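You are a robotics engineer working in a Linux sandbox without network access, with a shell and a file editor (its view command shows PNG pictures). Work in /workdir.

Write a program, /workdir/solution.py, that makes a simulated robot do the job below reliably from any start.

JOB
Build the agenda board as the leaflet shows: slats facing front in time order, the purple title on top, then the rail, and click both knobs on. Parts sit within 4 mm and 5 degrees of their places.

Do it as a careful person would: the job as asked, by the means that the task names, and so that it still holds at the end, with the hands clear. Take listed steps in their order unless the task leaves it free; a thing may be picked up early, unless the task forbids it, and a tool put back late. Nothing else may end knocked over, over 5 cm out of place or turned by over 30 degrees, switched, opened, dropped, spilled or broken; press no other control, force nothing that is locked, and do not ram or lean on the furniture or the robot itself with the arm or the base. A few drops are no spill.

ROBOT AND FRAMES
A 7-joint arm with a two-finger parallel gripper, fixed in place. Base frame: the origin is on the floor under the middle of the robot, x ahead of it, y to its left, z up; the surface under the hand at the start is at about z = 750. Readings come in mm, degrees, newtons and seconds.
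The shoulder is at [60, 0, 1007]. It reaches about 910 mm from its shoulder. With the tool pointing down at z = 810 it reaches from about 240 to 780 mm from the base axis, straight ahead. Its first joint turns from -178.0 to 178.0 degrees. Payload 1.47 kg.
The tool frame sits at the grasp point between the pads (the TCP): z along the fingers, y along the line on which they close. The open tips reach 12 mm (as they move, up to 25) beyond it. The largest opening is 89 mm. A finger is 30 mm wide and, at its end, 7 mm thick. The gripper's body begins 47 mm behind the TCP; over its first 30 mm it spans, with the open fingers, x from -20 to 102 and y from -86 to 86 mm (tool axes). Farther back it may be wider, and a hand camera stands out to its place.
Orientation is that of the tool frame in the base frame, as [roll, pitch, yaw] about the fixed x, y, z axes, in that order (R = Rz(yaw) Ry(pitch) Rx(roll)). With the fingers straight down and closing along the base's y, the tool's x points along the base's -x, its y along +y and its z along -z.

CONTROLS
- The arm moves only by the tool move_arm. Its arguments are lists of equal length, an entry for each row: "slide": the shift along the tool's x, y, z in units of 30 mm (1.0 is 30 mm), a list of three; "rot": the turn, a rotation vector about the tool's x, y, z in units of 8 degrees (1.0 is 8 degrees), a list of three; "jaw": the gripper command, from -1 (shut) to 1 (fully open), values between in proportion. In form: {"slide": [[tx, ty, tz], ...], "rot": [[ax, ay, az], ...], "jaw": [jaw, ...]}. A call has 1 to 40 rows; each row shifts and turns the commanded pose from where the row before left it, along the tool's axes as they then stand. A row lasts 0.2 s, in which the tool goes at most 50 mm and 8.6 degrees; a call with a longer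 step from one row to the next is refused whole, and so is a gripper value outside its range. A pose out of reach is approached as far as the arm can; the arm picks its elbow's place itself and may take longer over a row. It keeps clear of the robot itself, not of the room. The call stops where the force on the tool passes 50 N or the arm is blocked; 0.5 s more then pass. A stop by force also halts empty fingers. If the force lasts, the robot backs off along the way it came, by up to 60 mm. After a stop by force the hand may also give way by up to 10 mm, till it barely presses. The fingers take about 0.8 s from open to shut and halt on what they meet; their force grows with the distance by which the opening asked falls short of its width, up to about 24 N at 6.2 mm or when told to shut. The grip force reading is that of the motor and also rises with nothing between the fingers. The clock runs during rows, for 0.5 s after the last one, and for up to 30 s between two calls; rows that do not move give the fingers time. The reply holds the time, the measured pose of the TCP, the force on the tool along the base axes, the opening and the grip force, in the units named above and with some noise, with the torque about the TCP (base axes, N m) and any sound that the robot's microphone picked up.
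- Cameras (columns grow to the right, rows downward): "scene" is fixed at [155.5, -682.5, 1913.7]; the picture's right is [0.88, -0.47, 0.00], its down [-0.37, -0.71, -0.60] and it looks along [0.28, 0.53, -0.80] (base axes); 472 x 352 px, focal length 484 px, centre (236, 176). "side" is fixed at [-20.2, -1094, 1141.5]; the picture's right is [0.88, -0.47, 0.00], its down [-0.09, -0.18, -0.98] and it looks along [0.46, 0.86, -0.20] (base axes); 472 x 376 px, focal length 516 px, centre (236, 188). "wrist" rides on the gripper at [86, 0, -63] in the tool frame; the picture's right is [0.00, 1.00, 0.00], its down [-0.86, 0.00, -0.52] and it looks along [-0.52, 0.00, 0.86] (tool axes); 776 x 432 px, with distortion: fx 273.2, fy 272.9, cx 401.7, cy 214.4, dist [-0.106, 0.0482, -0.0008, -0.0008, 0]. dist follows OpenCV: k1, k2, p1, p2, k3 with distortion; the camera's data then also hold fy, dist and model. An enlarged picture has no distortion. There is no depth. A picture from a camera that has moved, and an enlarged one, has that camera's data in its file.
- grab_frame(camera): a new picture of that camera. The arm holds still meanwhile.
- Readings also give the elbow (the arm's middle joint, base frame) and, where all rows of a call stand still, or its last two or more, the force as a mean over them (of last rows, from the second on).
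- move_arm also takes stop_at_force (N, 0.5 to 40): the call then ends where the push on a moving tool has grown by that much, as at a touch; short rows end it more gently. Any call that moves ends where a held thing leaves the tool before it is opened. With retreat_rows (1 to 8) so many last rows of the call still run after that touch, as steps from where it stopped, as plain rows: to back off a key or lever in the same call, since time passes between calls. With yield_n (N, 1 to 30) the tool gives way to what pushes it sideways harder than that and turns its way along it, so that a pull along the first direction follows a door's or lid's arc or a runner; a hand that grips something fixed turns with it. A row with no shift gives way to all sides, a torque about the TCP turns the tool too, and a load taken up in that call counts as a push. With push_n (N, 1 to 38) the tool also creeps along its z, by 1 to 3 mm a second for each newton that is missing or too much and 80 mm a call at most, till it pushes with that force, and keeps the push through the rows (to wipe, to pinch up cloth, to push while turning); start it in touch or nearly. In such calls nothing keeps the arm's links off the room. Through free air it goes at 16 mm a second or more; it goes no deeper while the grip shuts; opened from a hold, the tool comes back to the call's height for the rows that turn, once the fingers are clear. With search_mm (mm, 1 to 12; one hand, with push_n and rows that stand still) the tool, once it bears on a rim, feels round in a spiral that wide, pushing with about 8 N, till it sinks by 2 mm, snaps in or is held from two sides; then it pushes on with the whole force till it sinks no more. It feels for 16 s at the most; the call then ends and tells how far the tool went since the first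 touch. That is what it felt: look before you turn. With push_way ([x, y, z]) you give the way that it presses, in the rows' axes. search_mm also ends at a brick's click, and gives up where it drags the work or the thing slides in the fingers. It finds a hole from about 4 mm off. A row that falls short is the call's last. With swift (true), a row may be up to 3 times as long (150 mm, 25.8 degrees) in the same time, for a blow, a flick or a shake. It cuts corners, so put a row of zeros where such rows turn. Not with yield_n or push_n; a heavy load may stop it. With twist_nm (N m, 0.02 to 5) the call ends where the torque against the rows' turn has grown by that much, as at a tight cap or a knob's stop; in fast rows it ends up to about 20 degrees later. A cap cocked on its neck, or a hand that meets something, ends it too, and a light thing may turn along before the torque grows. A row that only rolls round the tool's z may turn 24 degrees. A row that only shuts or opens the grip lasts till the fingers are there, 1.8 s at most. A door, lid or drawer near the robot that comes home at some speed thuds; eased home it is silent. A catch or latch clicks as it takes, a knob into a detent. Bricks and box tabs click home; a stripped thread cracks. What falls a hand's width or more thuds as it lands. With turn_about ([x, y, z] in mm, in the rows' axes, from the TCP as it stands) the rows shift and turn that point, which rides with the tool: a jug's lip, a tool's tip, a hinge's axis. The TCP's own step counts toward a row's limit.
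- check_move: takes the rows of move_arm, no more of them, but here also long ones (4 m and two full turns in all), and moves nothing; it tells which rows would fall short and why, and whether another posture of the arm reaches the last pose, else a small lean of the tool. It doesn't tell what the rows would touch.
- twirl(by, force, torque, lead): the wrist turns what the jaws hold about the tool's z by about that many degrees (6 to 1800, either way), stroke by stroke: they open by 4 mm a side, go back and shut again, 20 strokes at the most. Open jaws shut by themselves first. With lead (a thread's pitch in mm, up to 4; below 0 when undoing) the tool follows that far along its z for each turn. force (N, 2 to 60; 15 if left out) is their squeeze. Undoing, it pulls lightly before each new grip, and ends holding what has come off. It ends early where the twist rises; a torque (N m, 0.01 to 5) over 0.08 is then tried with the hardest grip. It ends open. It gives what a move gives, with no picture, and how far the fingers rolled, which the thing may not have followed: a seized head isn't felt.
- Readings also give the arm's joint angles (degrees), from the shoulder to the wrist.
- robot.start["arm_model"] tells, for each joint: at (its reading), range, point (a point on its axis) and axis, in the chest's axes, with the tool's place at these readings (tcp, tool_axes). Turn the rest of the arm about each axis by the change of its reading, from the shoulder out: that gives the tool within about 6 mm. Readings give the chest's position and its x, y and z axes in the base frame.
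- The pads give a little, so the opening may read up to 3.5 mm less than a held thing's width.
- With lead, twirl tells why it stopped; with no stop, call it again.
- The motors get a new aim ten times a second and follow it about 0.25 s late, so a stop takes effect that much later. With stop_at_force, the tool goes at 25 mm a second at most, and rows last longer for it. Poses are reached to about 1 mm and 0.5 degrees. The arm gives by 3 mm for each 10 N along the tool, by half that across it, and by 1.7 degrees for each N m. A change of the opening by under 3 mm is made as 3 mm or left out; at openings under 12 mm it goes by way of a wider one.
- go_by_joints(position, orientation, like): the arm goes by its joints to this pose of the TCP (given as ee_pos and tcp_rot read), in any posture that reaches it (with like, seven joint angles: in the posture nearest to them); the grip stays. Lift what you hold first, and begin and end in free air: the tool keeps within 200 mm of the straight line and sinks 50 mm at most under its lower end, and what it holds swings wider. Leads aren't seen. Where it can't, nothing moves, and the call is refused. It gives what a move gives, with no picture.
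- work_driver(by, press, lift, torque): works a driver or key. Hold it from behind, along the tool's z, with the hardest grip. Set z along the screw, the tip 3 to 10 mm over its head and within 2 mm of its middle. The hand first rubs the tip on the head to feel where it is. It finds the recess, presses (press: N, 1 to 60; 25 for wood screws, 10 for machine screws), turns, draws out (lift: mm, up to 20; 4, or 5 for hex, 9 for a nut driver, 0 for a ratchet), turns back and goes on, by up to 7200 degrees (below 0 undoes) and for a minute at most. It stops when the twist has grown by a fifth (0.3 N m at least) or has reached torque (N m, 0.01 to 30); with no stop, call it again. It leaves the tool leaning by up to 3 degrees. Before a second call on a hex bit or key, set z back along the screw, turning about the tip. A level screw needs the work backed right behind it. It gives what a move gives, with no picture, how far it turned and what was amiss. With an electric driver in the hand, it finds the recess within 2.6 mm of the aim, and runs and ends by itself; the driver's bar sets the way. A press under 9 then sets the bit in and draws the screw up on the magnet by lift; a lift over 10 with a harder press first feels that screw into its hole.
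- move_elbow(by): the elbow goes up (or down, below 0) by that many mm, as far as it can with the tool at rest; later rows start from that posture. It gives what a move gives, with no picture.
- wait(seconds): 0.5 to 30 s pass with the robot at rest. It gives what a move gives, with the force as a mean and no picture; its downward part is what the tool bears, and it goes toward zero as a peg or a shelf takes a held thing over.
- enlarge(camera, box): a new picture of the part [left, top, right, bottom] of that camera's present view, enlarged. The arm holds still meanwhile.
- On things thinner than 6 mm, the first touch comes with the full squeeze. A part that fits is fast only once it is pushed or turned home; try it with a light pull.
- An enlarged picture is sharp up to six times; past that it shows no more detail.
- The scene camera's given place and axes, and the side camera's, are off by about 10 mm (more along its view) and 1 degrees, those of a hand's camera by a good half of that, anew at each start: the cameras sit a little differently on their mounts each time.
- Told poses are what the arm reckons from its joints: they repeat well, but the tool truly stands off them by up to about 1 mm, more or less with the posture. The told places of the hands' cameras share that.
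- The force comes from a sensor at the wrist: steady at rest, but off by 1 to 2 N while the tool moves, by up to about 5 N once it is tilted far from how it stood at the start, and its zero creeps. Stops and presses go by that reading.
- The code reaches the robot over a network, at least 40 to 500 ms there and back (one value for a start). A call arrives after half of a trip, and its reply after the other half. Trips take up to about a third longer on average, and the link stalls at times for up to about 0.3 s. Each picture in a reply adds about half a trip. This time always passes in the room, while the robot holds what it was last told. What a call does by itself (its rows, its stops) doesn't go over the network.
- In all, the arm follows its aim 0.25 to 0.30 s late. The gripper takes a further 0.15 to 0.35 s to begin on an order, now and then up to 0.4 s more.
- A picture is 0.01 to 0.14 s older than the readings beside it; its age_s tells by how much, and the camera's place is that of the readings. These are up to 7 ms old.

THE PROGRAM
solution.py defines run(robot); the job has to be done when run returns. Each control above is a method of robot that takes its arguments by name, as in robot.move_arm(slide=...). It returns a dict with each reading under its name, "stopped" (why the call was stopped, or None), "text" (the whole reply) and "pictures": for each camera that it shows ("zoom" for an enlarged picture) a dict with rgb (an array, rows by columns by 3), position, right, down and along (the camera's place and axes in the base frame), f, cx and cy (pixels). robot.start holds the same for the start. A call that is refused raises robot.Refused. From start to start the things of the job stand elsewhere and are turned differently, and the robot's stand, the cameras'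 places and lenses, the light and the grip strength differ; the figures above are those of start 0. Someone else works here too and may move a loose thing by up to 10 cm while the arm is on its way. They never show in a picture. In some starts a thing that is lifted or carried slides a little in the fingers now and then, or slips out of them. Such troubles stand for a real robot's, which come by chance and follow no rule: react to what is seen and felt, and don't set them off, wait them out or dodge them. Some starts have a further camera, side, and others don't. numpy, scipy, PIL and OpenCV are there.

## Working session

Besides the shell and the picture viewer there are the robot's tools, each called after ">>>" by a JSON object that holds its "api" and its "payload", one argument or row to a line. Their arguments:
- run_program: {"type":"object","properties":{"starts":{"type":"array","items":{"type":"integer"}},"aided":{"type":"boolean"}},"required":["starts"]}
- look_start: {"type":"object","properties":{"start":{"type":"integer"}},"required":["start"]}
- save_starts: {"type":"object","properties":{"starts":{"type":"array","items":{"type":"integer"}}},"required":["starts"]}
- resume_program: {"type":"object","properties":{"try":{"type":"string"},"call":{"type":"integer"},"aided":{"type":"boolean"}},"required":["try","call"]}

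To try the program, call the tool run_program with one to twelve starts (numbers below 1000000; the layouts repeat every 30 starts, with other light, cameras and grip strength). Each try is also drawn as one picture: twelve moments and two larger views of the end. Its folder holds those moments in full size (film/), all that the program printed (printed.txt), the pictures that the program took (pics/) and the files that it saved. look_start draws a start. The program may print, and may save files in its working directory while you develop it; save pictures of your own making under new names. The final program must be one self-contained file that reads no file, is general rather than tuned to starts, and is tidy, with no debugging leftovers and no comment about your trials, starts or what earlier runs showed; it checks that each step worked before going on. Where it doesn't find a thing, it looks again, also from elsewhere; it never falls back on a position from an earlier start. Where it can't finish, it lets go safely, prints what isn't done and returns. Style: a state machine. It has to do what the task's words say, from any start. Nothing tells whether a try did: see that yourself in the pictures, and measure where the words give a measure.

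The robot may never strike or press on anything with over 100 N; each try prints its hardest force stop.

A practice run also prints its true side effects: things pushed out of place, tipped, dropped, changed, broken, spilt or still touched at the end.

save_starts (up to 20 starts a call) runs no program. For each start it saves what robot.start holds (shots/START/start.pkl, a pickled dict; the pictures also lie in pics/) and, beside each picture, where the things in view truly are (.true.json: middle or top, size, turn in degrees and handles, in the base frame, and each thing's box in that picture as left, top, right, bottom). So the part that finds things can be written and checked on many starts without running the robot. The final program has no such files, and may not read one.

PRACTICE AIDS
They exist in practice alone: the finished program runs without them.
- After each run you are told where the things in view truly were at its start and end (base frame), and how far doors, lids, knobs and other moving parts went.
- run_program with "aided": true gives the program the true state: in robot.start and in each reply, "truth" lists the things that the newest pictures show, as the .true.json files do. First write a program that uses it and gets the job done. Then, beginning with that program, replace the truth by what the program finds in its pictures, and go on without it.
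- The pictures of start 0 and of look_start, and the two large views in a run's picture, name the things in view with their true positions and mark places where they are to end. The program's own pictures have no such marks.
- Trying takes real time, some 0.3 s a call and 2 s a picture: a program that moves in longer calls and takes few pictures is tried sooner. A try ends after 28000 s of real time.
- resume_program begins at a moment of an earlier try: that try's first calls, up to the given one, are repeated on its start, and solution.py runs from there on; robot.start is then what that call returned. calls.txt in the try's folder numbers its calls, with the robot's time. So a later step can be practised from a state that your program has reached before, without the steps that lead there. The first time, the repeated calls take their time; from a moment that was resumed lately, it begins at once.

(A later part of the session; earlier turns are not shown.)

```bash
cd /workdir; ls; ls runs | tail -20; wc -l src/*.py; cat runs/048_start198/log.txt | head -300
```

```text
dev
pics
runs
shots
solution.py
src
start0
tmp
045_start190
045_start191
045_start192
046_start140
046_start146
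046_start152
046_start183
047_start193
047_start194
047_start195
047_start196
047_start197
047_start198
047_start199
047_start200
047_start201
047_start202
047_start203
047_start204
048_start198
   284 src/a_geometry.py
   295 src/b_vision.py
   117 src/c_survey.py
   192 src/d_motion.py
   175 src/e_arm.py
   186 src/f_grasps.py
   942 src/g_builder.py
  2191 total
== SURVEY post call 0 real 0
   #1 1.9 move6  [137.0, 463.5, 1162.1] [-180.0, 0.0, -179.9] F[0.4, 0.3, -0.1] w88.8 j[76, 2, 5, 83, 0, 96, -99] e[70, 60, 1298]  
   #2 5.7 go_b0  [429.1, -190.0, 1162.7] [180.0, -28.8, -26.9] F[0.0, 0.1, -0.2] w88.8 j[-67, -39, 26, 125, 26, 64, -20] e[24, 143, 1265]  
   #3 7.4 go_b0  [430.0, -190.2, 1162.6] [179.8, -28.7, -26.8] F[0.0, -0.1, -0.2] w88.8 j[-24, -33, -2, 126, -2, 59, 1] e[-46, 46, 1281]  
  route [array([ 430., -190., 1163.])] 0.0s
   #4 8.4 move1  [429.8, -190.1, 1163.1] [179.8, -28.8, -26.9] F[0.1, 0.0, -0.1] w88.8 j[-25, -33, -2, 126, -2, 59, 1] e[-46, 47, 1281]  
   #5 grab_frame  (432, 776, 3) f273.2
  route [array([ 432.,  263., 1163.])] 0.0s
   #6 12.0 move12  [431.5, 264.2, 1162.8] [179.9, -27.9, 35.4] F[0.3, -0.3, -0.2] w88.8 j[8, -27, 21, 119, 14, 59, -10] e[-30, 6, 1291]  
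   #7 grab_frame  (432, 776, 3) f273.2
== STUDY post call 7 real 7
  spot dark (611,262,171) (505,282,171) (717,243,171) (718,-284,124) (823,301,93) 0.4s
  route [array([ 588.,  344., 1081.])] 0.0s
   #8 15.6 move9  [589.0, 344.5, 1081.2] [179.9, 0.2, 77.7] F[0.4, 0.3, -0.2] w88.8 j[24, 42, 22, 40, -15, 100, -39] e[263, 113, 1194]  
   #9 enlarge [299, 97, 559, 236] (436, 776, 3) f783.7
  L001_PLINTH sup 0.99 d [1.5  6.17 0.31] r [ 0.35 -0.16 -2.89] at [608.43 256.49 750.31] r[  0.35  -0.15 168.29] 0.3s
  L002_PLINTH sup 0.99 d [-0.   -0.   -0.01] r [ 0.03 -0.   -0.  ] at [608.43 256.49 750.29] r[  0.38  -0.15 168.29] 0.2s
  route [array([ 444.,  324., 1046.])] 0.0s
   #10 21.6 move22  [443.6, 324.1, 1046.9] [-180.0, -30.8, -64.5] F[0.1, 0.2, -0.3] w88.8 j[37, 15, 19, 88, -31, 94, 123] e[148, 89, 1277]  
   #11 enlarge [199, 40, 439, 260] (436, 776, 3) f511.7
  L003_PLINTH sup 0.99 d [ -8.19 -13.41  -2.51] r [-0.65 -0.47  0.09] at [619.06 268.21 747.49] r[ -0.65  -0.47 168.38] 0.4s
  L004_PLINTH sup 0.99 d [-0.02  0.03  0.04] r [-0.17 -0.04 -0.  ] at [619.07 268.24 747.54] r[ -0.82  -0.51 168.38] 0.2s
  route [array([ 511.,  116., 1069.])] 0.0s
   #12 24.5 move7  [511.1, 115.7, 1069.3] [-179.9, -8.5, -31.4] F[0.5, -0.2, 0.0] w88.8 j[18, -8, -1, 110, -7, 72, 51] e[73, 4, 1304]  
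   #13 enlarge [161, 4, 368, 262] (436, 776, 3) f435.8
  L005_PLINTH sup 1.00 d [ 0.85 -6.58 -0.45] r [-0.2  -0.55 -0.15] at [614.07 269.07 749.55] r[ -0.2   -0.55 168.19] 0.3s
  L006_PLINTH sup 1.00 d [-0.06  0.02  0.  ] r [-0.06 -0.09  0.05] at [614.1  269.06 749.55] r[ -0.26  -0.64 168.24] 0.2s
  route [array([ 656.,  165., 1046.])] 0.0s
   #14 30.7 move22  [656.8, 165.3, 1045.8] [180.0, -31.8, 118.6] F[0.0, -0.2, 0.3] w88.8 j[4, 47, 0, 39, 30, 106, -110] e[310, 16, 1168]  
   #15 enlarge [289, 57, 529, 284] (436, 776, 3) f503.0
  L007_PLINTH sup 0.98 d [-1.15 11.16 -2.43] r [0.13 0.27 0.04] at [612.8  253.36 747.57] r[  0.13   0.27 168.32] 0.3s
  L008_PLINTH sup 0.98 d [0.05 0.   0.05] r [ 0.04  0.08 -0.02] at [612.77 253.35 747.62] r[  0.18   0.36 168.3 ] 0.2s
  calib [ 5.77 -1.1  -1.93] [0.55 0.05 0.09] [615.81 260.5  750.  ] r[ -0.    -0.   168.23] 0.99
  spot wood (736,-25,115) (723,19,94) (756,-64,125) (402,428,94) (691,-40,0) 0.3s
  spot metal (502,-79,106) (495,511,95) (473,19,104) (600,518,97) (533,-176,109) 1.0s
  spot black (910,-220,0) (580,-13,0) (544,-196,0) (664,-268,0) (661,-466,0) 0.1s
  spot blue (498,487,95) (492,568,95) (509,407,97) (492,652,89) (499,318,86) 0.7s
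  spot teal (600,494,97) (611,414,97) (590,575,97) (594,662,89) (602,326,86) 0.7s
  spot green (430,479,95) (440,398,97) (423,559,95) (417,640,95) (432,305,86) 0.7s
  spot yellow (533,469,95) (526,550,95) (536,364,86) (679,-500,86) (679,-587,92) 0.7s
  spot orange (401,464,95) (407,384,95) (499,380,0) (616,383,6) (414,303,95) 0.7s
  spot red (565,484,97) (576,403,97) (558,567,95) (613,-262,172) (533,-251,172) 0.7s
  spot purple (466,479,95) (472,398,95) (456,560,97) (479,317,95) (445,640,97) 0.7s
== FIND post call 15 real 27
  route [array([ 634.,  -43., 1034.])] 0.0s
   #16 42.3 move16  [633.9, -42.5, 1034.3] [-180.0, -34.7, -4.3] F[0.1, 0.1, -0.1] w88.8 j[5, -3, -9, 124, -1, 24, 1] e[98, -5, 1302]  
   #17 enlarge [322, 52, 464, 211] (436, 776, 3) f719.8
  L009_POST sup 0.83 d [-1.36 -5.77  0.06] r [ -0.02  -0.16 -19.62] at [754.23 -50.32 756.06] r[ 0.01 -0.16 94.97] 0.4s
  L010_POST sup 0.62 d [-1.37 -5.83  0.15] r [ -0.07  -0.16 -19.56] at [754.38 -50.29 756.15] r[  0.04   0.17 -84.97] 0.3s
  route [array([ 608.,    2., 1034.])] 0.0s
   #18 44.5 move2  [608.2, 2.1, 1034.2] [-180.0, -34.8, 0.1] F[0.1, -0.1, 0.0] w88.8 j[7, -8, -7, 129, -2, 24, 2] e[72, -5, 1304]  
   #19 enlarge [321, 57, 462, 211] (436, 776, 3) f744.5
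  L011_POST sup 0.82 d [ 4.8  25.93 -0.24] r [  0.04   0.14 -19.52] at [749.08   9.47 755.76] r[  0.02   0.14 -84.93] 0.5s
  L012_POST sup 0.50 d [ 3.37 25.09 -0.25] r [  0.06   0.14 -11.35] at [747.73  10.44 755.75] r[ -0.05  -0.15 103.24] 0.5s
== PLAN post call 19 real 35
  grasp [  0.     0.   189.12] r[180. -28. -90.] lean 0.0 direct True
== PICK post call 19 real 35
   #20 47.5 move1  [608.3, 2.5, 1033.8] [-179.9, -34.7, 0.1] F[0.2, 0.0, -0.3] w40.3 j[7, -8, -7, 129, -2, 24, 2] e[72, -5, 1304]  
  route [array([ 754.,  -51., 1010.])] 0.0s
   #21 49.3 move4  [754.4, -50.8, 1009.8] [-179.6, -28.1, 4.7] F[-0.1, -0.2, -0.3] w40.1 j[1, 25, -8, 88, 13, 40, -18] e[229, -4, 1252]  
   #22 enlarge [326, 224, 456, 317] (436, 776, 3) f1247.9
  L013_POST sup 0.91 d [-0.24 -0.41 -0.53] r [ 0.16  0.01 -0.02] at [754.37 -50.57 755.54] r[ 0.17 -0.14 94.95] 0.3s
   #23 53.4 move14 4 [755.0, -50.4, 944.0] [-179.6, -28.1, 4.7] F[0.1, 0.1, 0.0] w40.3 j[1, 28, -7, 94, 15, 31, -20] e[244, -4, 1241]  
   #24 54.7 move1  [755.1, -50.5, 944.0] [179.9, -27.8, 4.9] F[0.2, 0.0, -0.2] w24.0 j[1, 28, -7, 93, 14, 32, -20] e[244, -3, 1241]  
   #25 57.1 move8 12 [754.9, -50.7, 983.2] [179.9, -27.8, 4.9] F[-0.1, 0.0, -1.3] w24.0 j[1, 26, -8, 90, 13, 37, -18] e[235, -3, 1248]  
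== GAUGE post call 25 real 41
   #26 enlarge [330, 213, 460, 285] (436, 776, 3) f1609.5
   #27 enlarge [319, 229, 449, 413] (436, 776, 3) f610.6
  L014_POST sup 0.87 d [ 0.29  0.59 -0.28] r [0.32 0.02 0.01] at [754.52 -50.79 795.02] r[ 0.15 -0.26 94.88] 0.5s
== CARRY post call 27 real 43
  route [array([ 685.,  -51., 1034.]), array([638., 203., 999.])] 0.0s
   #28 59.7 move3  [685.0, -50.4, 1033.1] [-180.0, -27.8, 4.8] F[0.0, 0.0, -1.1] w24.0 j[2, 10, -9, 104, 10, 39, -17] e[162, -4, 1286]  
   #29 62.4 move10  [638.2, 203.1, 998.8] [179.6, -28.0, 78.4] F[0.1, 0.0, -0.9] w24.0 j[4, 18, 9, 95, 27, 58, -79] e[200, 17, 1269]  
== INSERT post call 29 real 46
   #30 enlarge [366, 146, 495, 267] (436, 776, 3) f965.9
   #31 enlarge [323, 229, 453, 416] (436, 776, 3) f600.8
  L015_POST sup 0.92 d [ 0.45 -0.59  0.51] r [ 0.04 -0.01 -0.03] at [638.38 203.62 810.04] r[ -0.09   0.   168.29] 0.1s
  L016_PLINTH sup 0.97 d [-0.34  0.31  0.94] r [ 0.01  0.03 -0.03] at [615.47 260.86 750.99] r[ -0.    -0.03 168.2 ] 0.0s
   #32 67.8 move20 4 [719.8, 240.2, 979.4] [179.6, -28.0, 78.3] F[0.1, -0.1, -1.2] w24.0 j[9, 38, 6, 68, 24, 63, -74] e[279, 39, 1205]  
   #33 69.0 move2  [718.2, 238.8, 980.2] [179.5, -28.0, 78.3] F[0.0, 0.2, -1.0] w24.0 j[8, 38, 6, 68, 24, 63, -74] e[277, 39, 1207]  
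   #34 71.3 move8 5 [718.9, 239.1, 946.0] [179.6, -28.0, 78.3] F[0.1, 0.0, 1.6] w24.0 j[8, 39, 7, 72, 24, 59, -76] e[281, 39, 1202]  
== RELEASE post call 34 real 53
   #35 enlarge [330, 213, 459, 285] (436, 776, 3) f1621.9
   #36 enlarge [321, 228, 451, 412] (436, 776, 3) f611.0
  L017_POST sup 0.88 d [-0.15  0.12 -0.25] r [-0.14  0.13 -0.1 ] at [719.97 239.48 757.75] r[ -0.24   0.11 168.35] 0.4s
   #37 73.8 move1  [718.5, 238.7, 944.8] [179.5, -28.1, 78.3] F[0.0, 0.1, -0.1] w40.3 j[8, 39, 7, 72, 24, 59, -76] e[281, 39, 1203]  
   #38 75.3 move4  [718.4, 238.8, 1011.7] [179.5, -28.0, 78.3] F[0.4, -0.1, -0.3] w40.3 j[8, 38, 7, 64, 23, 68, -72] e[277, 38, 1207]  
== CHECK post call 38 real 57
   #39 77.1 move1  [718.5, 238.9, 1011.8] [179.5, -28.1, 78.3] F[0.1, -0.1, -0.1] w88.8 j[8, 38, 7, 64, 23, 68, -72] e[277, 38, 1207]  
  route [array([ 666.,  285., 1061.])] 0.0s
   #40 80.0 move10  [667.6, 285.5, 1060.0] [179.9, -8.1, 25.2] F[0.0, 0.0, -0.2] w88.8 j[29, 38, -8, 51, 5, 84, -2] e[256, 102, 1206]  
   #41 enlarge [409, 120, 538, 219] (436, 776, 3) f1161.8
   #42 enlarge [309, 89, 497, 289] (436, 776, 3) f578.9
  L018_PLINTH sup 0.92 d [-0.   -0.49  0.52] r [-0.02 -0.07 -0.01] at [615.9  260.99 750.51] r[ -0.02  -0.07 168.21] 0.1s
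  L019_POST sup 0.89 d [-0.31 -0.18  0.58] r [-0.07 -0.14  0.11] at [719.71 239.18 758.08] r[ -0.07  -0.14 168.34] 0.2s
== FIND post call 42 real 60
== PLAN post call 42 real 60
  grasp [  0.     0.   188.62] r[180. -20.  90.] lean 0.0 direct True
== PICK post call 42 real 60
   #43 82.4 move1  [667.2, 285.2, 1060.5] [179.9, -8.1, 25.3] F[0.1, -0.1, -0.1] w39.6 j[29, 38, -8, 51, 5, 84, -2] e[256, 102, 1207]  
  route [array([ 749.,    9., 1009.])] 0.0s
   #44 85.5 move8  [750.1, 10.3, 1009.7] [-179.8, -20.0, 5.1] F[0.0, -0.1, -0.2] w39.6 j[13, 29, -17, 78, 13, 54, -12] e[245, 26, 1239]  
   #45 enlarge [328, 197, 458, 307] (436, 776, 3) f1063.0
  L020_POST sup 0.91 d [ 0.22  0.84 -0.29] r [-0.04 -0.04 -0.02] at [749.88   9.24 755.47] r[ -0.02   0.1  -84.94] 0.4s
   #46 90.5 move14 4 [750.8, 8.4, 943.2] [-179.8, -20.0, 5.1] F[0.0, -0.1, -0.1] w39.6 j[12, 32, -16, 86, 14, 45, -13] e[255, 28, 1230]  
   #47 92.1 move1  [750.9, 8.6, 943.1] [-179.8, -20.0, 5.1] F[0.0, -0.1, -0.1] w24.0 j[12, 32, -16, 86, 14, 44, -13] e[255, 28, 1230]  
   #48 94.5 move8 12 [750.9, 9.0, 983.0] [-179.8, -20.0, 5.1] F[0.0, 0.0, -1.3] w24.0 j[12, 30, -16, 82, 13, 50, -12] e[248, 26, 1236]  
== GAUGE post call 48 real 68
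   #49 enlarge [330, 190, 460, 262] (436, 776, 3) f1616.5
   #50 enlarge [318, 205, 450, 430] (436, 776, 3) f500.2
  L021_POST sup 0.91 d [0.09 0.42 0.12] r [ 0.25 -0.15  0.13] at [749.47   9.77 795.25] r[ -0.16   0.48 -84.92] 0.4s
== CARRY post call 50 real 69
  route [array([ 700.,   58., 1033.]), array([431., 246., 999.])] 0.0s
   #51 97.0 move3  [700.9, 58.3, 1032.5] [-179.8, -20.0, 5.1] F[0.1, 0.0, -1.0] w24.0 j[19, 18, -17, 90, 7, 52, -4] e[196, 32, 1270]  
   #52 99.8 move10  [430.3, 245.9, 997.1] [179.5, -20.1, 78.6] F[0.3, 0.1, -1.3] w24.0 j[34, -15, -7, 132, 17, 51, -60] e[41, -20, 1303]  
== INSERT post call 52 real 73
   #53 enlarge [368, 115, 497, 245] (436, 776, 3) f895.7
   #54 enlarge [320, 205, 451, 431] (436, 776, 3) f498.1
  L022_POST sup 0.79 d [-0.29  0.59  0.6 ] r [ 0.04 -0.02  0.12] at [431.53 244.63 809.18] r[  0.01  -0.17 -11.79] 0.4s
  L023_POST sup 0.81 d [-0.38  0.58  0.73] r [0.03 0.   0.12] at [431.53 244.63 809.05] r[  0.04  -0.17 -11.78] 0.8s
  L024_POST sup 0.74 d [-0.82  0.49 -0.23] r [ 0.14 -0.11  0.11] at [431.68 244.59 809.15] r[  0.02  -0.26 -11.73] 0.4s
  L025_PLINTH sup 1.00 d [0.41 0.41 0.27] r [-0.   -0.   -0.04] at [616.21 260.84 750.28] r[  0.     0.   168.19] 0.0s
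   #55 107.1 move21 4 [512.5, 282.8, 978.2] [179.5, -20.1, 78.5] F[0.1, 0.1, -1.0] w24.0 j[34, 3, -7, 116, 21, 50, -64] e[119, 32, 1297]  
   #56 108.2 move2  [511.5, 283.4, 977.5] [179.5, -20.1, 78.5] F[0.1, 0.0, -1.3] w24.0 j[34, 3, -7, 116, 21, 50, -64] e[119, 32, 1297]  
   #57 110.4 move7 5 [512.5, 283.8, 945.0] [179.6, -20.1, 78.4] F[-0.4, -0.5, 2.3] w24.0 j[34, 5, -7, 119, 23, 45, -66] e[129, 39, 1294]  
== RELEASE post call 57 real 82
   #58 enlarge [330, 191, 460, 263] (436, 776, 3) f1614.8
   #59 enlarge [321, 205, 452, 429] (436, 776, 3) f502.7
  L026_POST sup 0.89 d [-0.1  -0.16  0.03] r [0.03 0.15 0.05] at [512.83 283.08 757.17] r[  0.17  -0.06 -11.92] 0.4s
   #60 112.9 move1  [511.9, 283.7, 943.6] [179.5, -20.1, 78.5] F[0.1, -0.1, 0.0] w40.3 j[34, 5, -7, 119, 23, 45, -66] e[129, 39, 1294]  
   #61 114.4 move4  [511.3, 283.7, 1009.8] [179.6, -20.1, 78.4] F[0.0, 0.0, -0.3] w40.3 j[33, 1, -7, 113, 19, 54, -62] e[113, 27, 1299]  
== CHECK post call 61 real 86
   #62 116.2 move1  [511.5, 283.8, 1010.1] [179.6, -20.1, 78.4] F[0.2, -0.1, -0.3] w88.8 j[33, 1, -7, 113, 19, 54, -62] e[113, 27, 1299]  
  route [array([ 465.,  312., 1065.])] 0.0s
   #63 118.4 move7  [465.0, 311.8, 1062.2] [179.8, -5.4, 37.7] F[0.0, 0.0, -0.6] w88.8 j[38, 2, 0, 101, 0, 72, 0] e[108, 38, 1298]  
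   #64 enlarge [395, 117, 524, 219] (436, 776, 3) f1130.0
   #65 enlarge [383, 0, 632, 189] (436, 776, 3) f591.3
  L027_PLINTH sup 0.88 d [-0.02 -0.23 -0.91] r [-0.01 -0.07 -0.04] at [615.86 260.73 749.09] r[ -0.01  -0.07 168.19] 0.1s
  L028_POST sup 0.85 d [0.93 0.29 0.81] r [ 0.06  0.14 -0.13] at [512.78 282.4  758.31] r[  0.06   0.14 -11.9 ] 0.3s
== FIND blue call 65 real 89
== ORIENT blue call 65 real 89
  route [array([ 477.,  398., 1062.])] 0.0s
   #66 120.7 move3  [478.7, 398.3, 1061.6] [179.7, -6.7, 43.5] F[0.1, 0.0, 0.3] w88.8 j[41, 14, 3, 85, -1, 74, 1] e[151, 83, 1278]  
   #67 enlarge [426, 49, 654, 240] (436, 776, 3) f588.3
   #68 enlarge [426, 49, 655, 240] (436, 776, 3) f588.8
  L029_PLINTH sup 0.99 d [-0.4  -0.11 -1.07] r [-0.04 -0.02  0.08] at [616.23 260.55 748.92] r[ -0.04  -0.02 168.31] 0.1s
  route [array([ 623.,   61., 1060.])] 0.0s
   #69 124.2 move10  [623.1, 60.9, 1060.3] [-179.8, -8.6, 6.1] F[0.3, -0.1, -0.1] w88.8 j[18, 10, -14, 92, 3, 70, -2] e[162, 21, 1286]  
   #70 enlarge [198, 24, 328, 256] (436, 776, 3) f485.2
   #71 enlarge [197, 24, 326, 256] (436, 776, 3) f485.2
  L030_PLINTH sup 0.99 d [ 0.32 -0.15  0.49] r [-0.04 -0.03 -0.08] at [615.52 260.73 750.49] r[ -0.04  -0.03 168.14] 0.1s
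  print 0.047
  print 0.0
  print 0.0
  print 0.211
== FIND blue call 71 real 94
  route [array([ 354.,  441., 1038.])] 0.0s
   #72 128.1 move12  [354.0, 441.4, 1036.4] [179.6, -29.7, 56.2] F[0.1, 0.0, 0.2] w88.8 j[48, -10, 9, 127, 2, 32, -1] e[55, 7, 1305]  
   #73 enlarge [390, 66, 541, 242] (436, 776, 3) f647.0
  L031_SLAT sup 0.97 d [ 2.89  1.36 -0.38] r [ 0.05 -0.    1.21] at [499.81 484.43 755.62] r[  0.05  -0.   -84.25] 0.4s
  contrast 0.68
  print 0.161
== PLAN blue call 73 real 97
  grasp [ 8.    0.   32.62] r[180. -20.   0.] lean 4 direct True
== PICK blue call 73 real 97
   #74 130.7 move1  [353.9, 441.0, 1036.6] [179.7, -29.8, 56.5] F[0.2, -0.2, 0.0] w18.5 j[48, -10, 8, 128, 2, 32, -2] e[55, 6, 1305]  
  route [array([499., 476., 822.])] 0.0s
   #75 135.5 move19  [500.3, 475.9, 821.6] [-175.5, -20.0, -85.8] F[0.1, -0.1, -0.2] w18.5 j[52, 57, 1, 54, -18, 82, 143] e[226, 218, 1122]  
   #76 enlarge [329, 75, 458, 317] (436, 776, 3) f478.7
  L032_SLAT sup 0.66 d [1.   0.81 0.  ] r [ 0.01 -0.   -0.08] at [500.72 483.51 755.62] r[  0.06  -0.   -84.33] 0.1s
  contrast 0.95
   #77 138.2 move8 4 [501.0, 475.3, 788.1] [-175.5, -20.0, -85.7] F[0.2, -0.2, 0.0] w18.5 j[52, 59, 1, 56, -18, 78, 144] e[229, 221, 1111]  
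   #78 139.8 move1  [500.6, 475.4, 788.0] [-175.5, -20.0, -85.7] F[-0.9, -0.1, 0.1] w4.8 j[52, 59, 1, 56, -18, 78, 144] e[229, 221, 1111]  
   #79 141.9 move7 12 [500.5, 475.6, 822.7] [-175.5, -20.0, -85.7] F[0.1, -0.1, -0.8] w4.8 j[53, 57, 1, 54, -18, 82, 143] e[226, 218, 1123]  
== GAUGE blue call 79 real 104
   #80 enlarge [319, 52, 449, 171] (436, 776, 3) f950.4
  L033_SLAT sup 0.70 d [ 0.44  0.45 -0.  ] r [ 0.01 -0.   -0.07] at [501.4  483.34 790.35] r[  4.21  -0.02 -84.04] 0.1s
  L034_SLAT sup 0.68 d [ 0.   -0.36 -1.47] r [0.05 0.   0.12] at [502.1  483.86 791.88] r[  4.24  -0.01 -84.24] 0.0s
  L035_SLAT sup 0.71 d [-0.4  -0.06  0.  ] r [ 0.05 -0.    0.09] at [502.04 483.59 791.  ] r[  4.24   0.   -84.23] 0.1s
== CARRY blue call 80 real 105
  route [array([500., 475., 872.]), array([ 624.,  259., 1016.])] 0.0s
   #81 144.4 move2  [500.6, 474.9, 871.3] [-175.5, -20.0, -85.7] F[0.3, -0.1, -0.4] w4.8 j[53, 55, 1, 50, -17, 88, 141] e[222, 216, 1133]  
   #82 147.9 move10  [623.8, 260.1, 1015.9] [179.9, -20.1, -11.9] F[0.1, -0.3, -0.6] w4.8 j[23, 17, 7, 93, -18, 56, 49] e[181, 58, 1273]  
== INSERT blue call 82 real 109
   #83 enlarge [325, 40, 454, 171] (436, 776, 3) f861.1
  L036_SLAT sup 0.81 d [-0.01 -0.24  0.  ] r [-0.07  0.    0.13] at [615.44 261.01 983.48] r[ -0.11  -0.06 -11.92] 0.1s
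  L037_POST sup 0.94 d [ 0.53 -0.82  0.48] r [ 0.08  0.   -0.13] at [720.09 238.33 757.98] r[ -0.07  -0.02 168.1 ] 0.0s
   #84 150.4 move3 4 [627.6, 257.6, 1004.8] [-180.0, -12.0, -11.5] F[0.3, 0.0, -0.4] w4.8 j[21, 22, 8, 85, -12, 64, 43] e[205, 62, 1259]  
   #85 152.4 move6 3.5 [627.5, 257.1, 994.9] [-180.0, -12.0, -11.5] F[-0.1, -0.3, -0.5] w4.8 j[21, 22, 8, 86, -12, 63, 44] e[206, 62, 1259]  
   #86 153.5 move2 3.5 [630.3, 256.5, 995.1] [-180.0, -12.0, -11.4] F[0.3, -0.1, -0.5] w4.8 j[20, 23, 8, 86, -12, 63, 43] e[208, 63, 1258]  
   #87 156.7 move12 3.5 [625.5, 257.8, 975.5] [-179.9, -20.0, -11.8] F[0.2, 0.0, -0.2] w4.8 j[23, 18, 6, 98, -19, 50, 51] e[187, 60, 1269]  
   #88 163.8 move32 5 [626.0, 258.6, 817.7] [-179.9, -20.0, -11.8] F[-0.5, -0.6, 3.3] w4.8 j[25, 31, 2, 106, -27, 30, 60] e[236, 85, 1232]  
== RELEASE blue call 88 real 121
   #89 165.2 move1  [625.6, 257.8, 815.7] [-179.9, -20.0, -11.8] F[0.1, -0.2, -0.3] w18.7 j[25, 31, 2, 106, -27, 30, 60] e[236, 85, 1232]  
   #90 167.9 move10  [625.1, 257.6, 1012.5] [-179.8, -20.0, -11.8] F[0.2, -0.1, -0.7] w18.7 j[23, 17, 6, 94, -18, 55, 49] e[181, 58, 1273]  
== CHECK blue call 90 real 123
   #91 169.6 move1  [625.2, 257.6, 1012.6] [-179.8, -20.0, -11.8] F[0.0, 0.0, -0.3] w88.8 j[23, 17, 6, 94, -18, 55, 49] e[181, 58, 1273]  
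  route [array([ 545.,  131., 1040.])] 0.0s
   #92 171.5 move5  [544.8, 130.2, 1038.5] [179.9, -27.5, 15.2] F[0.3, -0.2, -0.2] w88.8 j[16, -14, -1, 130, -1, 36, 0] e[40, -7, 1304]  
   #93 enlarge [245, 67, 374, 241] (436, 776, 3) f653.1
   #94 enlarge [232, 43, 407, 273] (436, 776, 3) f491.9
  L038_PLINTH sup 0.99 d [-0.22  0.22 -0.01] r [ 0.01  0.03 -0.09] at [615.63 260.77 749.99] r[  0.01   0.03 -11.86] 0.1s
  L039_SLAT sup 0.99 d [-0.    0.21  0.06] r [ 0.01 -0.    0.08] at [615.86 260.71 786.06] r[  0.01  -0.   -11.69] 0.0s
  contrast 0.65
== FIND teal call 94 real 126
  route [array([ 455.,  449., 1037.])] 0.0s
   #95 174.8 move9  [455.3, 448.7, 1036.5] [180.0, -32.0, 48.5] F[0.1, -0.1, 0.2] w88.8 j[32, 2, 17, 116, -2, 30, 1] e[105, 46, 1298]  
   #96 enlarge [373, 80, 537, 229] (436, 776, 3) f765.9
  L040_SLAT sup 0.72 d [ 0.05  2.5  -0.18] r [ 0.09 -0.   -1.68] at [602.88 494.54 755.82] r[  0.09  -0.   -84.28] 0.4s
  contrast 0.69
  print 0.141
== PLAN teal call 96 real 128
  grasp [ 0.    0.   30.84] r[180.  -8. 180.] lean 4 direct False
== PICK teal call 96 real 129
   #97 177.4 move1  [455.2, 448.8, 1035.3] [-179.9, -32.0, 48.4] F[0.1, -0.2, 0.0] w18.7 j[32, 2, 17, 116, -1, 30, 1] e[105, 46, 1298]  
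  route [array([601., 494., 821.])] 0.0s
   #98 180.8 move9  [602.6, 494.5, 821.4] [175.7, -7.9, 96.0] F[0.2, -0.2, -0.3] w18.7 j[33, 60, 16, 53, -11, 60, -50] e[285, 165, 1110]  
   #99 enlarge [312, 11, 442, 303] (436, 776, 3) f390.7
  L041_SLAT sup 1.00 d [-0.57  0.34  0.08] r [-0.    0.01  0.07] at [603.17 495.14 755.91] r[  0.09   0.   -84.21] 0.0s
  contrast 1.0
   #100 184.3 move8 4 [602.9, 495.3, 785.7] [175.7, -7.9, 96.5] F[0.0, -0.1, 0.0] w18.7 j[33, 63, 16, 54, -12, 57, -51] e[289, 168, 1096]  
   #101 185.8 move1  [602.8, 495.2, 785.5] [175.7, -7.9, 96.5] F[-0.3, -0.1, 0.0] w4.8 j[33, 63, 16, 54, -12, 57, -51] e[289, 168, 1096]  
   #102 187.9 move7 12 [602.3, 495.5, 819.9] [175.7, -7.9, 96.6] F[0.2, -0.1, -0.3] w4.8 j[33, 60, 16, 53, -11, 60, -51] e[285, 166, 1109]  
== GAUGE teal call 102 real 135
   #103 enlarge [313, 0, 443, 137] (436, 776, 3) f804.0
  L042_SLAT sup 0.70 d [-0.14  0.61  0.  ] r [ 0.04 -0.   -0.07] at [604.85 495.53 790.44] r[  4.18  -0.01 -83.88] 0.1s
  L043_SLAT sup 0.70 d [-0.    0.63  0.54] r [ 0.06 -0.   -0.09] at [604.88 495.68 789.91] r[  4.16  -0.02 -83.87] 0.0s
  L044_SLAT sup 0.67 d [ 0.38  0.7  -0.  ] r [ 0.08  0.   -0.12] at [604.88 495.78 789.53] r[  4.11  -0.06 -83.88] 0.1s
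== SET_DOWN teal call 103 real 136
  route [array([432., 495., 871.]), array([ 379., -160.,  829.])] 0.6s
   #104 192.1 move5  [433.0, 495.4, 868.3] [175.7, -7.9, 96.5] F[0.2, 0.1, -0.3] w4.8 j[35, 30, 20, 98, -10, 46, -37] e[204, 124, 1236]  
   #105 197.0 move17  [379.7, -159.0, 826.2] [179.8, -7.9, 89.9] F[0.0, 0.1, -0.6] w4.8 j[-12, -5, -18, 148, 8, 41, -126] e[82, -21, 1303]  
== GAUGE teal call 105 real 142
   #106 enlarge [315, 0, 445, 137] (436, 776, 3) f804.0
  L045_SLAT sup 0.60 d [ 0.02 -0.65  0.  ] r [0.04 0.   0.07] at [ 379.54 -159.24  796.96] r[  0.11  -0.01 -90.04] 0.1s
  L046_SLAT sup 0.60 d [ 0.   -0.64 -0.09] r [0.04 0.   0.07] at [ 379.54 -159.26  797.05] r[  0.11  -0.01 -90.05] 0.0s
  L047_SLAT sup 0.60 d [ 0.36 -0.34  0.  ] r [ 0.03 -0.    0.03] at [ 379.42 -158.98  796.05] r[  0.1   -0.09 -90.11] 0.1s
   #107 199.7 move3 4 [381.0, -160.4, 812.1] [179.8, -7.9, 89.9] F[0.0, -0.1, -0.2] w4.8 j[-12, -2, -18, 148, 10, 38, -128] e[95, -24, 1302]  
   #108 202.3 move9 5 [381.2, -159.3, 779.4] [179.8, -8.0, 89.9] F[0.0, -0.1, 0.7] w4.8 j[-12, 4, -17, 148, 15, 33, -132] e[124, -29, 1296]  stopped in row 9: the force on the tool changed by as much as was aske
   #109 203.6 move1  [381.1, -159.2, 779.4] [179.8, -8.0, 89.9] F[0.2, 0.1, -0.1] w18.7 j[-12, 4, -17, 148, 15, 33, -132] e[124, -29, 1296]  
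   #110 204.8 move2  [380.6, -159.9, 811.3] [179.8, -7.9, 89.9] F[0.1, -0.1, -0.2] w18.7 j[-12, -2, -18, 148, 10, 38, -128] e[95, -24, 1302]  
== FIND teal call 110 real 148
   #111 206.9 move1  [380.5, -159.8, 810.9] [179.8, -8.0, 89.9] F[0.2, -0.1, -0.1] w88.3 j[-12, -2, -18, 148, 10, 38, -128] e[95, -24, 1302]  
  route [array([ 243., -146., 1039.])] 0.0s
   #112 212.1 move19  [243.6, -145.7, 1037.5] [-179.9, -28.6, -38.9] F[0.2, 0.0, -0.4] w88.3 j[-22, -83, -9, 164, -16, 70, 16] e[-207, 98, 1096]  
   #113 enlarge [258, 78, 426, 228] (436, 776, 3) f761.0
  L048_SLAT sup 1.00 d [-0.71  1.05 -0.61] r [-0.02 -0.02  0.03] at [ 381.05 -159.29  749.39] r[ -0.02  -0.02 -89.97] 0.4s
  contrast 0.68
  print 0.16
== PLAN teal call 113 real 153
  grasp [ 8.    0.   31.62] r[180. -20.   0.] lean 0 direct True
== PICK teal call 113 real 153
   #114 214.7 move1  [243.8, -145.6, 1037.3] [-179.9, -28.5, -38.7] F[0.3, -0.1, -0.2] w17.5 j[-22, -82, -9, 164, -16, 70, 15] e[-206, 98, 1097]  
  route [array([ 381., -167.,  815.])] 0.0s
   #115 217.0 move8  [381.6, -166.3, 814.4] [179.9, -20.0, -89.9] F[-0.2, 0.0, 0.1] w17.5 j[-35, -6, 14, 155, -37, 29, 101] e[82, -1, 1304]  
   #116 enlarge [324, 71, 454, 322] (436, 776, 3) f460.9
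  L049_SLAT sup 0.98 d [ 1.16 -0.8   0.01] r [-0.01  0.    0.09] at [ 380.25 -160.45  749.4 ] r[ -0.03  -0.01 -89.88] 0.0s
  contrast 1.0
   #117 219.7 move8 4 [380.8, -168.7, 780.2] [-179.9, -20.0, -89.9] F[0.2, -0.1, -0.3] w17.5 j[-37, 1, 13, 154, -50, 25, 111] e[112, -24, 1299]  
   #118 221.2 move1  [380.9, -168.7, 780.1] [-179.9, -20.0, -89.9] F[0.1, 0.0, -0.1] w4.8 j[-37, 1, 13, 154, -50, 25, 112] e[112, -24, 1299]  
   #119 223.4 move7 12 [381.2, -168.4, 814.5] [-179.9, -20.0, -89.9] F[0.1, 0.0, -0.1] w4.8 j[-35, -6, 13, 155, -38, 29, 101] e[82, -1, 1304]  
== GAUGE teal call 119 real 159
   #120 enlarge [319, 51, 448, 172] (436, 776, 3) f934.2
  L050_SLAT sup 0.71 d [ 0.53 -0.15  0.  ] r [ 0.05 -0.    0.06] at [ 381.17 -160.68  783.8 ] r[  0.1   -0.01 -89.89] 0.1s
  L051_SLAT sup 0.64 d [ 0.   -0.31 -1.7 ] r [ 0.02 -0.    0.03] at [ 381.31 -160.15  785.5 ] r[  0.07  -0.01 -89.86] 0.0s
  L052_SLAT sup 0.64 d [-0.04  0.64  0.  ] r [ 0.02  0.   -0.12] at [ 380.37 -160.67  783.85] r[  0.02  -0.01 -89.68] 0.1s
== CARRY teal call 120 real 160
  route [array([ 624.,  189., 1014.]), array([ 624.,  259., 1014.])] 0.0s
   #121 227.2 move12  [623.7, 188.4, 1014.9] [-179.9, -20.1, -11.7] F[0.3, -0.2, -0.4] w4.8 j[-5, 12, 30, 102, -22, 53, 46] e[166, 17, 1285]  
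   #122 228.5 move2  [623.6, 257.7, 1014.8] [-179.9, -20.1, -11.8] F[0.0, -0.2, -0.2] w4.8 j[3, 18, 30, 93, -27, 58, 54] e[194, 33, 1271]  
== INSERT teal call 122 real 163
   #123 enlarge [320, 39, 450, 170] (436, 776, 3) f860.2
  L053_SLAT sup 0.83 d [ 0.26 -0.49 -0.  ] r [-0.07 -0.    0.03] at [615.94 259.58 983.79] r[  0.14  -0.05 -11.84] 0.1s
  L054_POST sup 0.87 d [ 0.65 -0.11  0.42] r [ 0.06 -0.01 -0.19] at [720.26 238.97 757.92] r[ -0.06  -0.   168.03] 0.3s
   #124 230.5 move3 4 [626.6, 259.5, 1004.9] [-179.8, -12.1, -11.8] F[0.2, -0.1, -0.2] w4.8 j[3, 24, 31, 85, -22, 66, 50] e[220, 35, 1255]  
   #125 231.6 move2  [627.0, 257.6, 1003.4] [-179.8, -12.1, -11.8] F[-0.2, -0.1, -0.3] w4.8 j[3, 24, 31, 85, -22, 66, 50] e[220, 35, 1256]  
   #126 232.7 move2  [627.5, 258.6, 1003.3] [-179.8, -12.1, -11.8] F[0.2, -0.2, -0.2] w4.8 j[3, 24, 31, 85, -22, 66, 50] e[221, 35, 1255]  
   #127 234.7 move6 3.5 [627.2, 258.9, 993.3] [-179.8, -12.1, -11.8] F[0.2, -0.2, -0.1] w4.8 j[3, 25, 30, 86, -22, 64, 50] e[222, 35, 1255]  
   #128 236.0 move2 3.5 [629.4, 258.3, 993.1] [-179.8, -12.1, -11.8] F[0.0, -0.1, -0.4] w4.8 j[3, 25, 30, 86, -23, 65, 50] e[223, 35, 1253]  
   #129 239.1 move12 3.5 [625.4, 259.2, 973.2] [180.0, -20.2, -11.9] F[0.0, -0.2, -0.2] w4.8 j[4, 20, 28, 97, -29, 53, 57] e[203, 35, 1266]  
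   #130 245.3 move27 5 [624.7, 259.2, 840.8] [180.0, -20.2, -11.9] F[0.2, 0.0, -0.3] w4.8 j[6, 31, 24, 104, -42, 38, 69] e[247, 42, 1235]  
== RELEASE teal call 130 real 177
   #131 246.6 move1  [624.7, 259.2, 841.0] [180.0, -20.2, -11.9] F[0.0, 0.0, 0.1] w18.0 j[6, 31, 24, 104, -42, 38, 69] e[247, 42, 1235]  
   #132 249.2 move9  [624.2, 259.1, 1013.7] [180.0, -20.2, -11.8] F[0.4, 0.0, -0.2] w18.0 j[4, 19, 29, 93, -27, 58, 54] e[195, 35, 1270]  
== CHECK teal call 132 real 179
   #133 251.1 move1  [624.6, 259.0, 1013.6] [180.0, -20.2, -11.8] F[0.0, 0.0, -0.1] w88.8 j[4, 19, 29, 93, -27, 58, 54] e[195, 35, 1270]  
  route [array([ 546.,  131., 1039.])] 0.0s
   #134 252.8 move5  [546.2, 130.7, 1041.0] [-179.8, -28.2, 15.0] F[0.4, -0.1, -0.2] w88.8 j[-6, -15, 20, 130, 9, 36, -7] e[33, 20, 1303]  
   #135 enlarge [240, 62, 369, 247] (436, 776, 3) f613.3
   #136 enlarge [235, 49, 407, 277] (436, 776, 3) f496.6
  L055_PLINTH sup 0.97 d [-0.23  0.16 -0.14] r [ 0.02  0.04 -0.07] at [615.61 260.72 749.86] r[  0.02   0.04 -11.84] 0.1s
  L056_SLAT sup 0.92 d [0.   0.15 0.07] r [-0.02 -0.   -0.09] at [615.84 260.64 810.07] r[ -0.02  -0.   -11.86] 0.1s
  contrast 0.66
== FIND green call 136 real 182
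  route [array([ 288.,  428., 1039.])] 0.0s
   #137 256.4 move10  [288.5, 428.8, 1039.0] [179.6, -28.0, 61.8] F[0.6, -0.1, 0.1] w88.8 j[21, -22, 38, 133, 22, 39, -16] e[-20, 3, 1294]  
   #138 enlarge [399, 59, 542, 247] (436, 776, 3) f604.8
  L057_SLAT sup 0.98 d [ 1.05  5.32 -0.47] r [0.07 0.   1.38] at [435.08 478.12 755.53] r[  0.07   0.   -84.08] 0.4s
  contrast 0.55
  print 0.171
```

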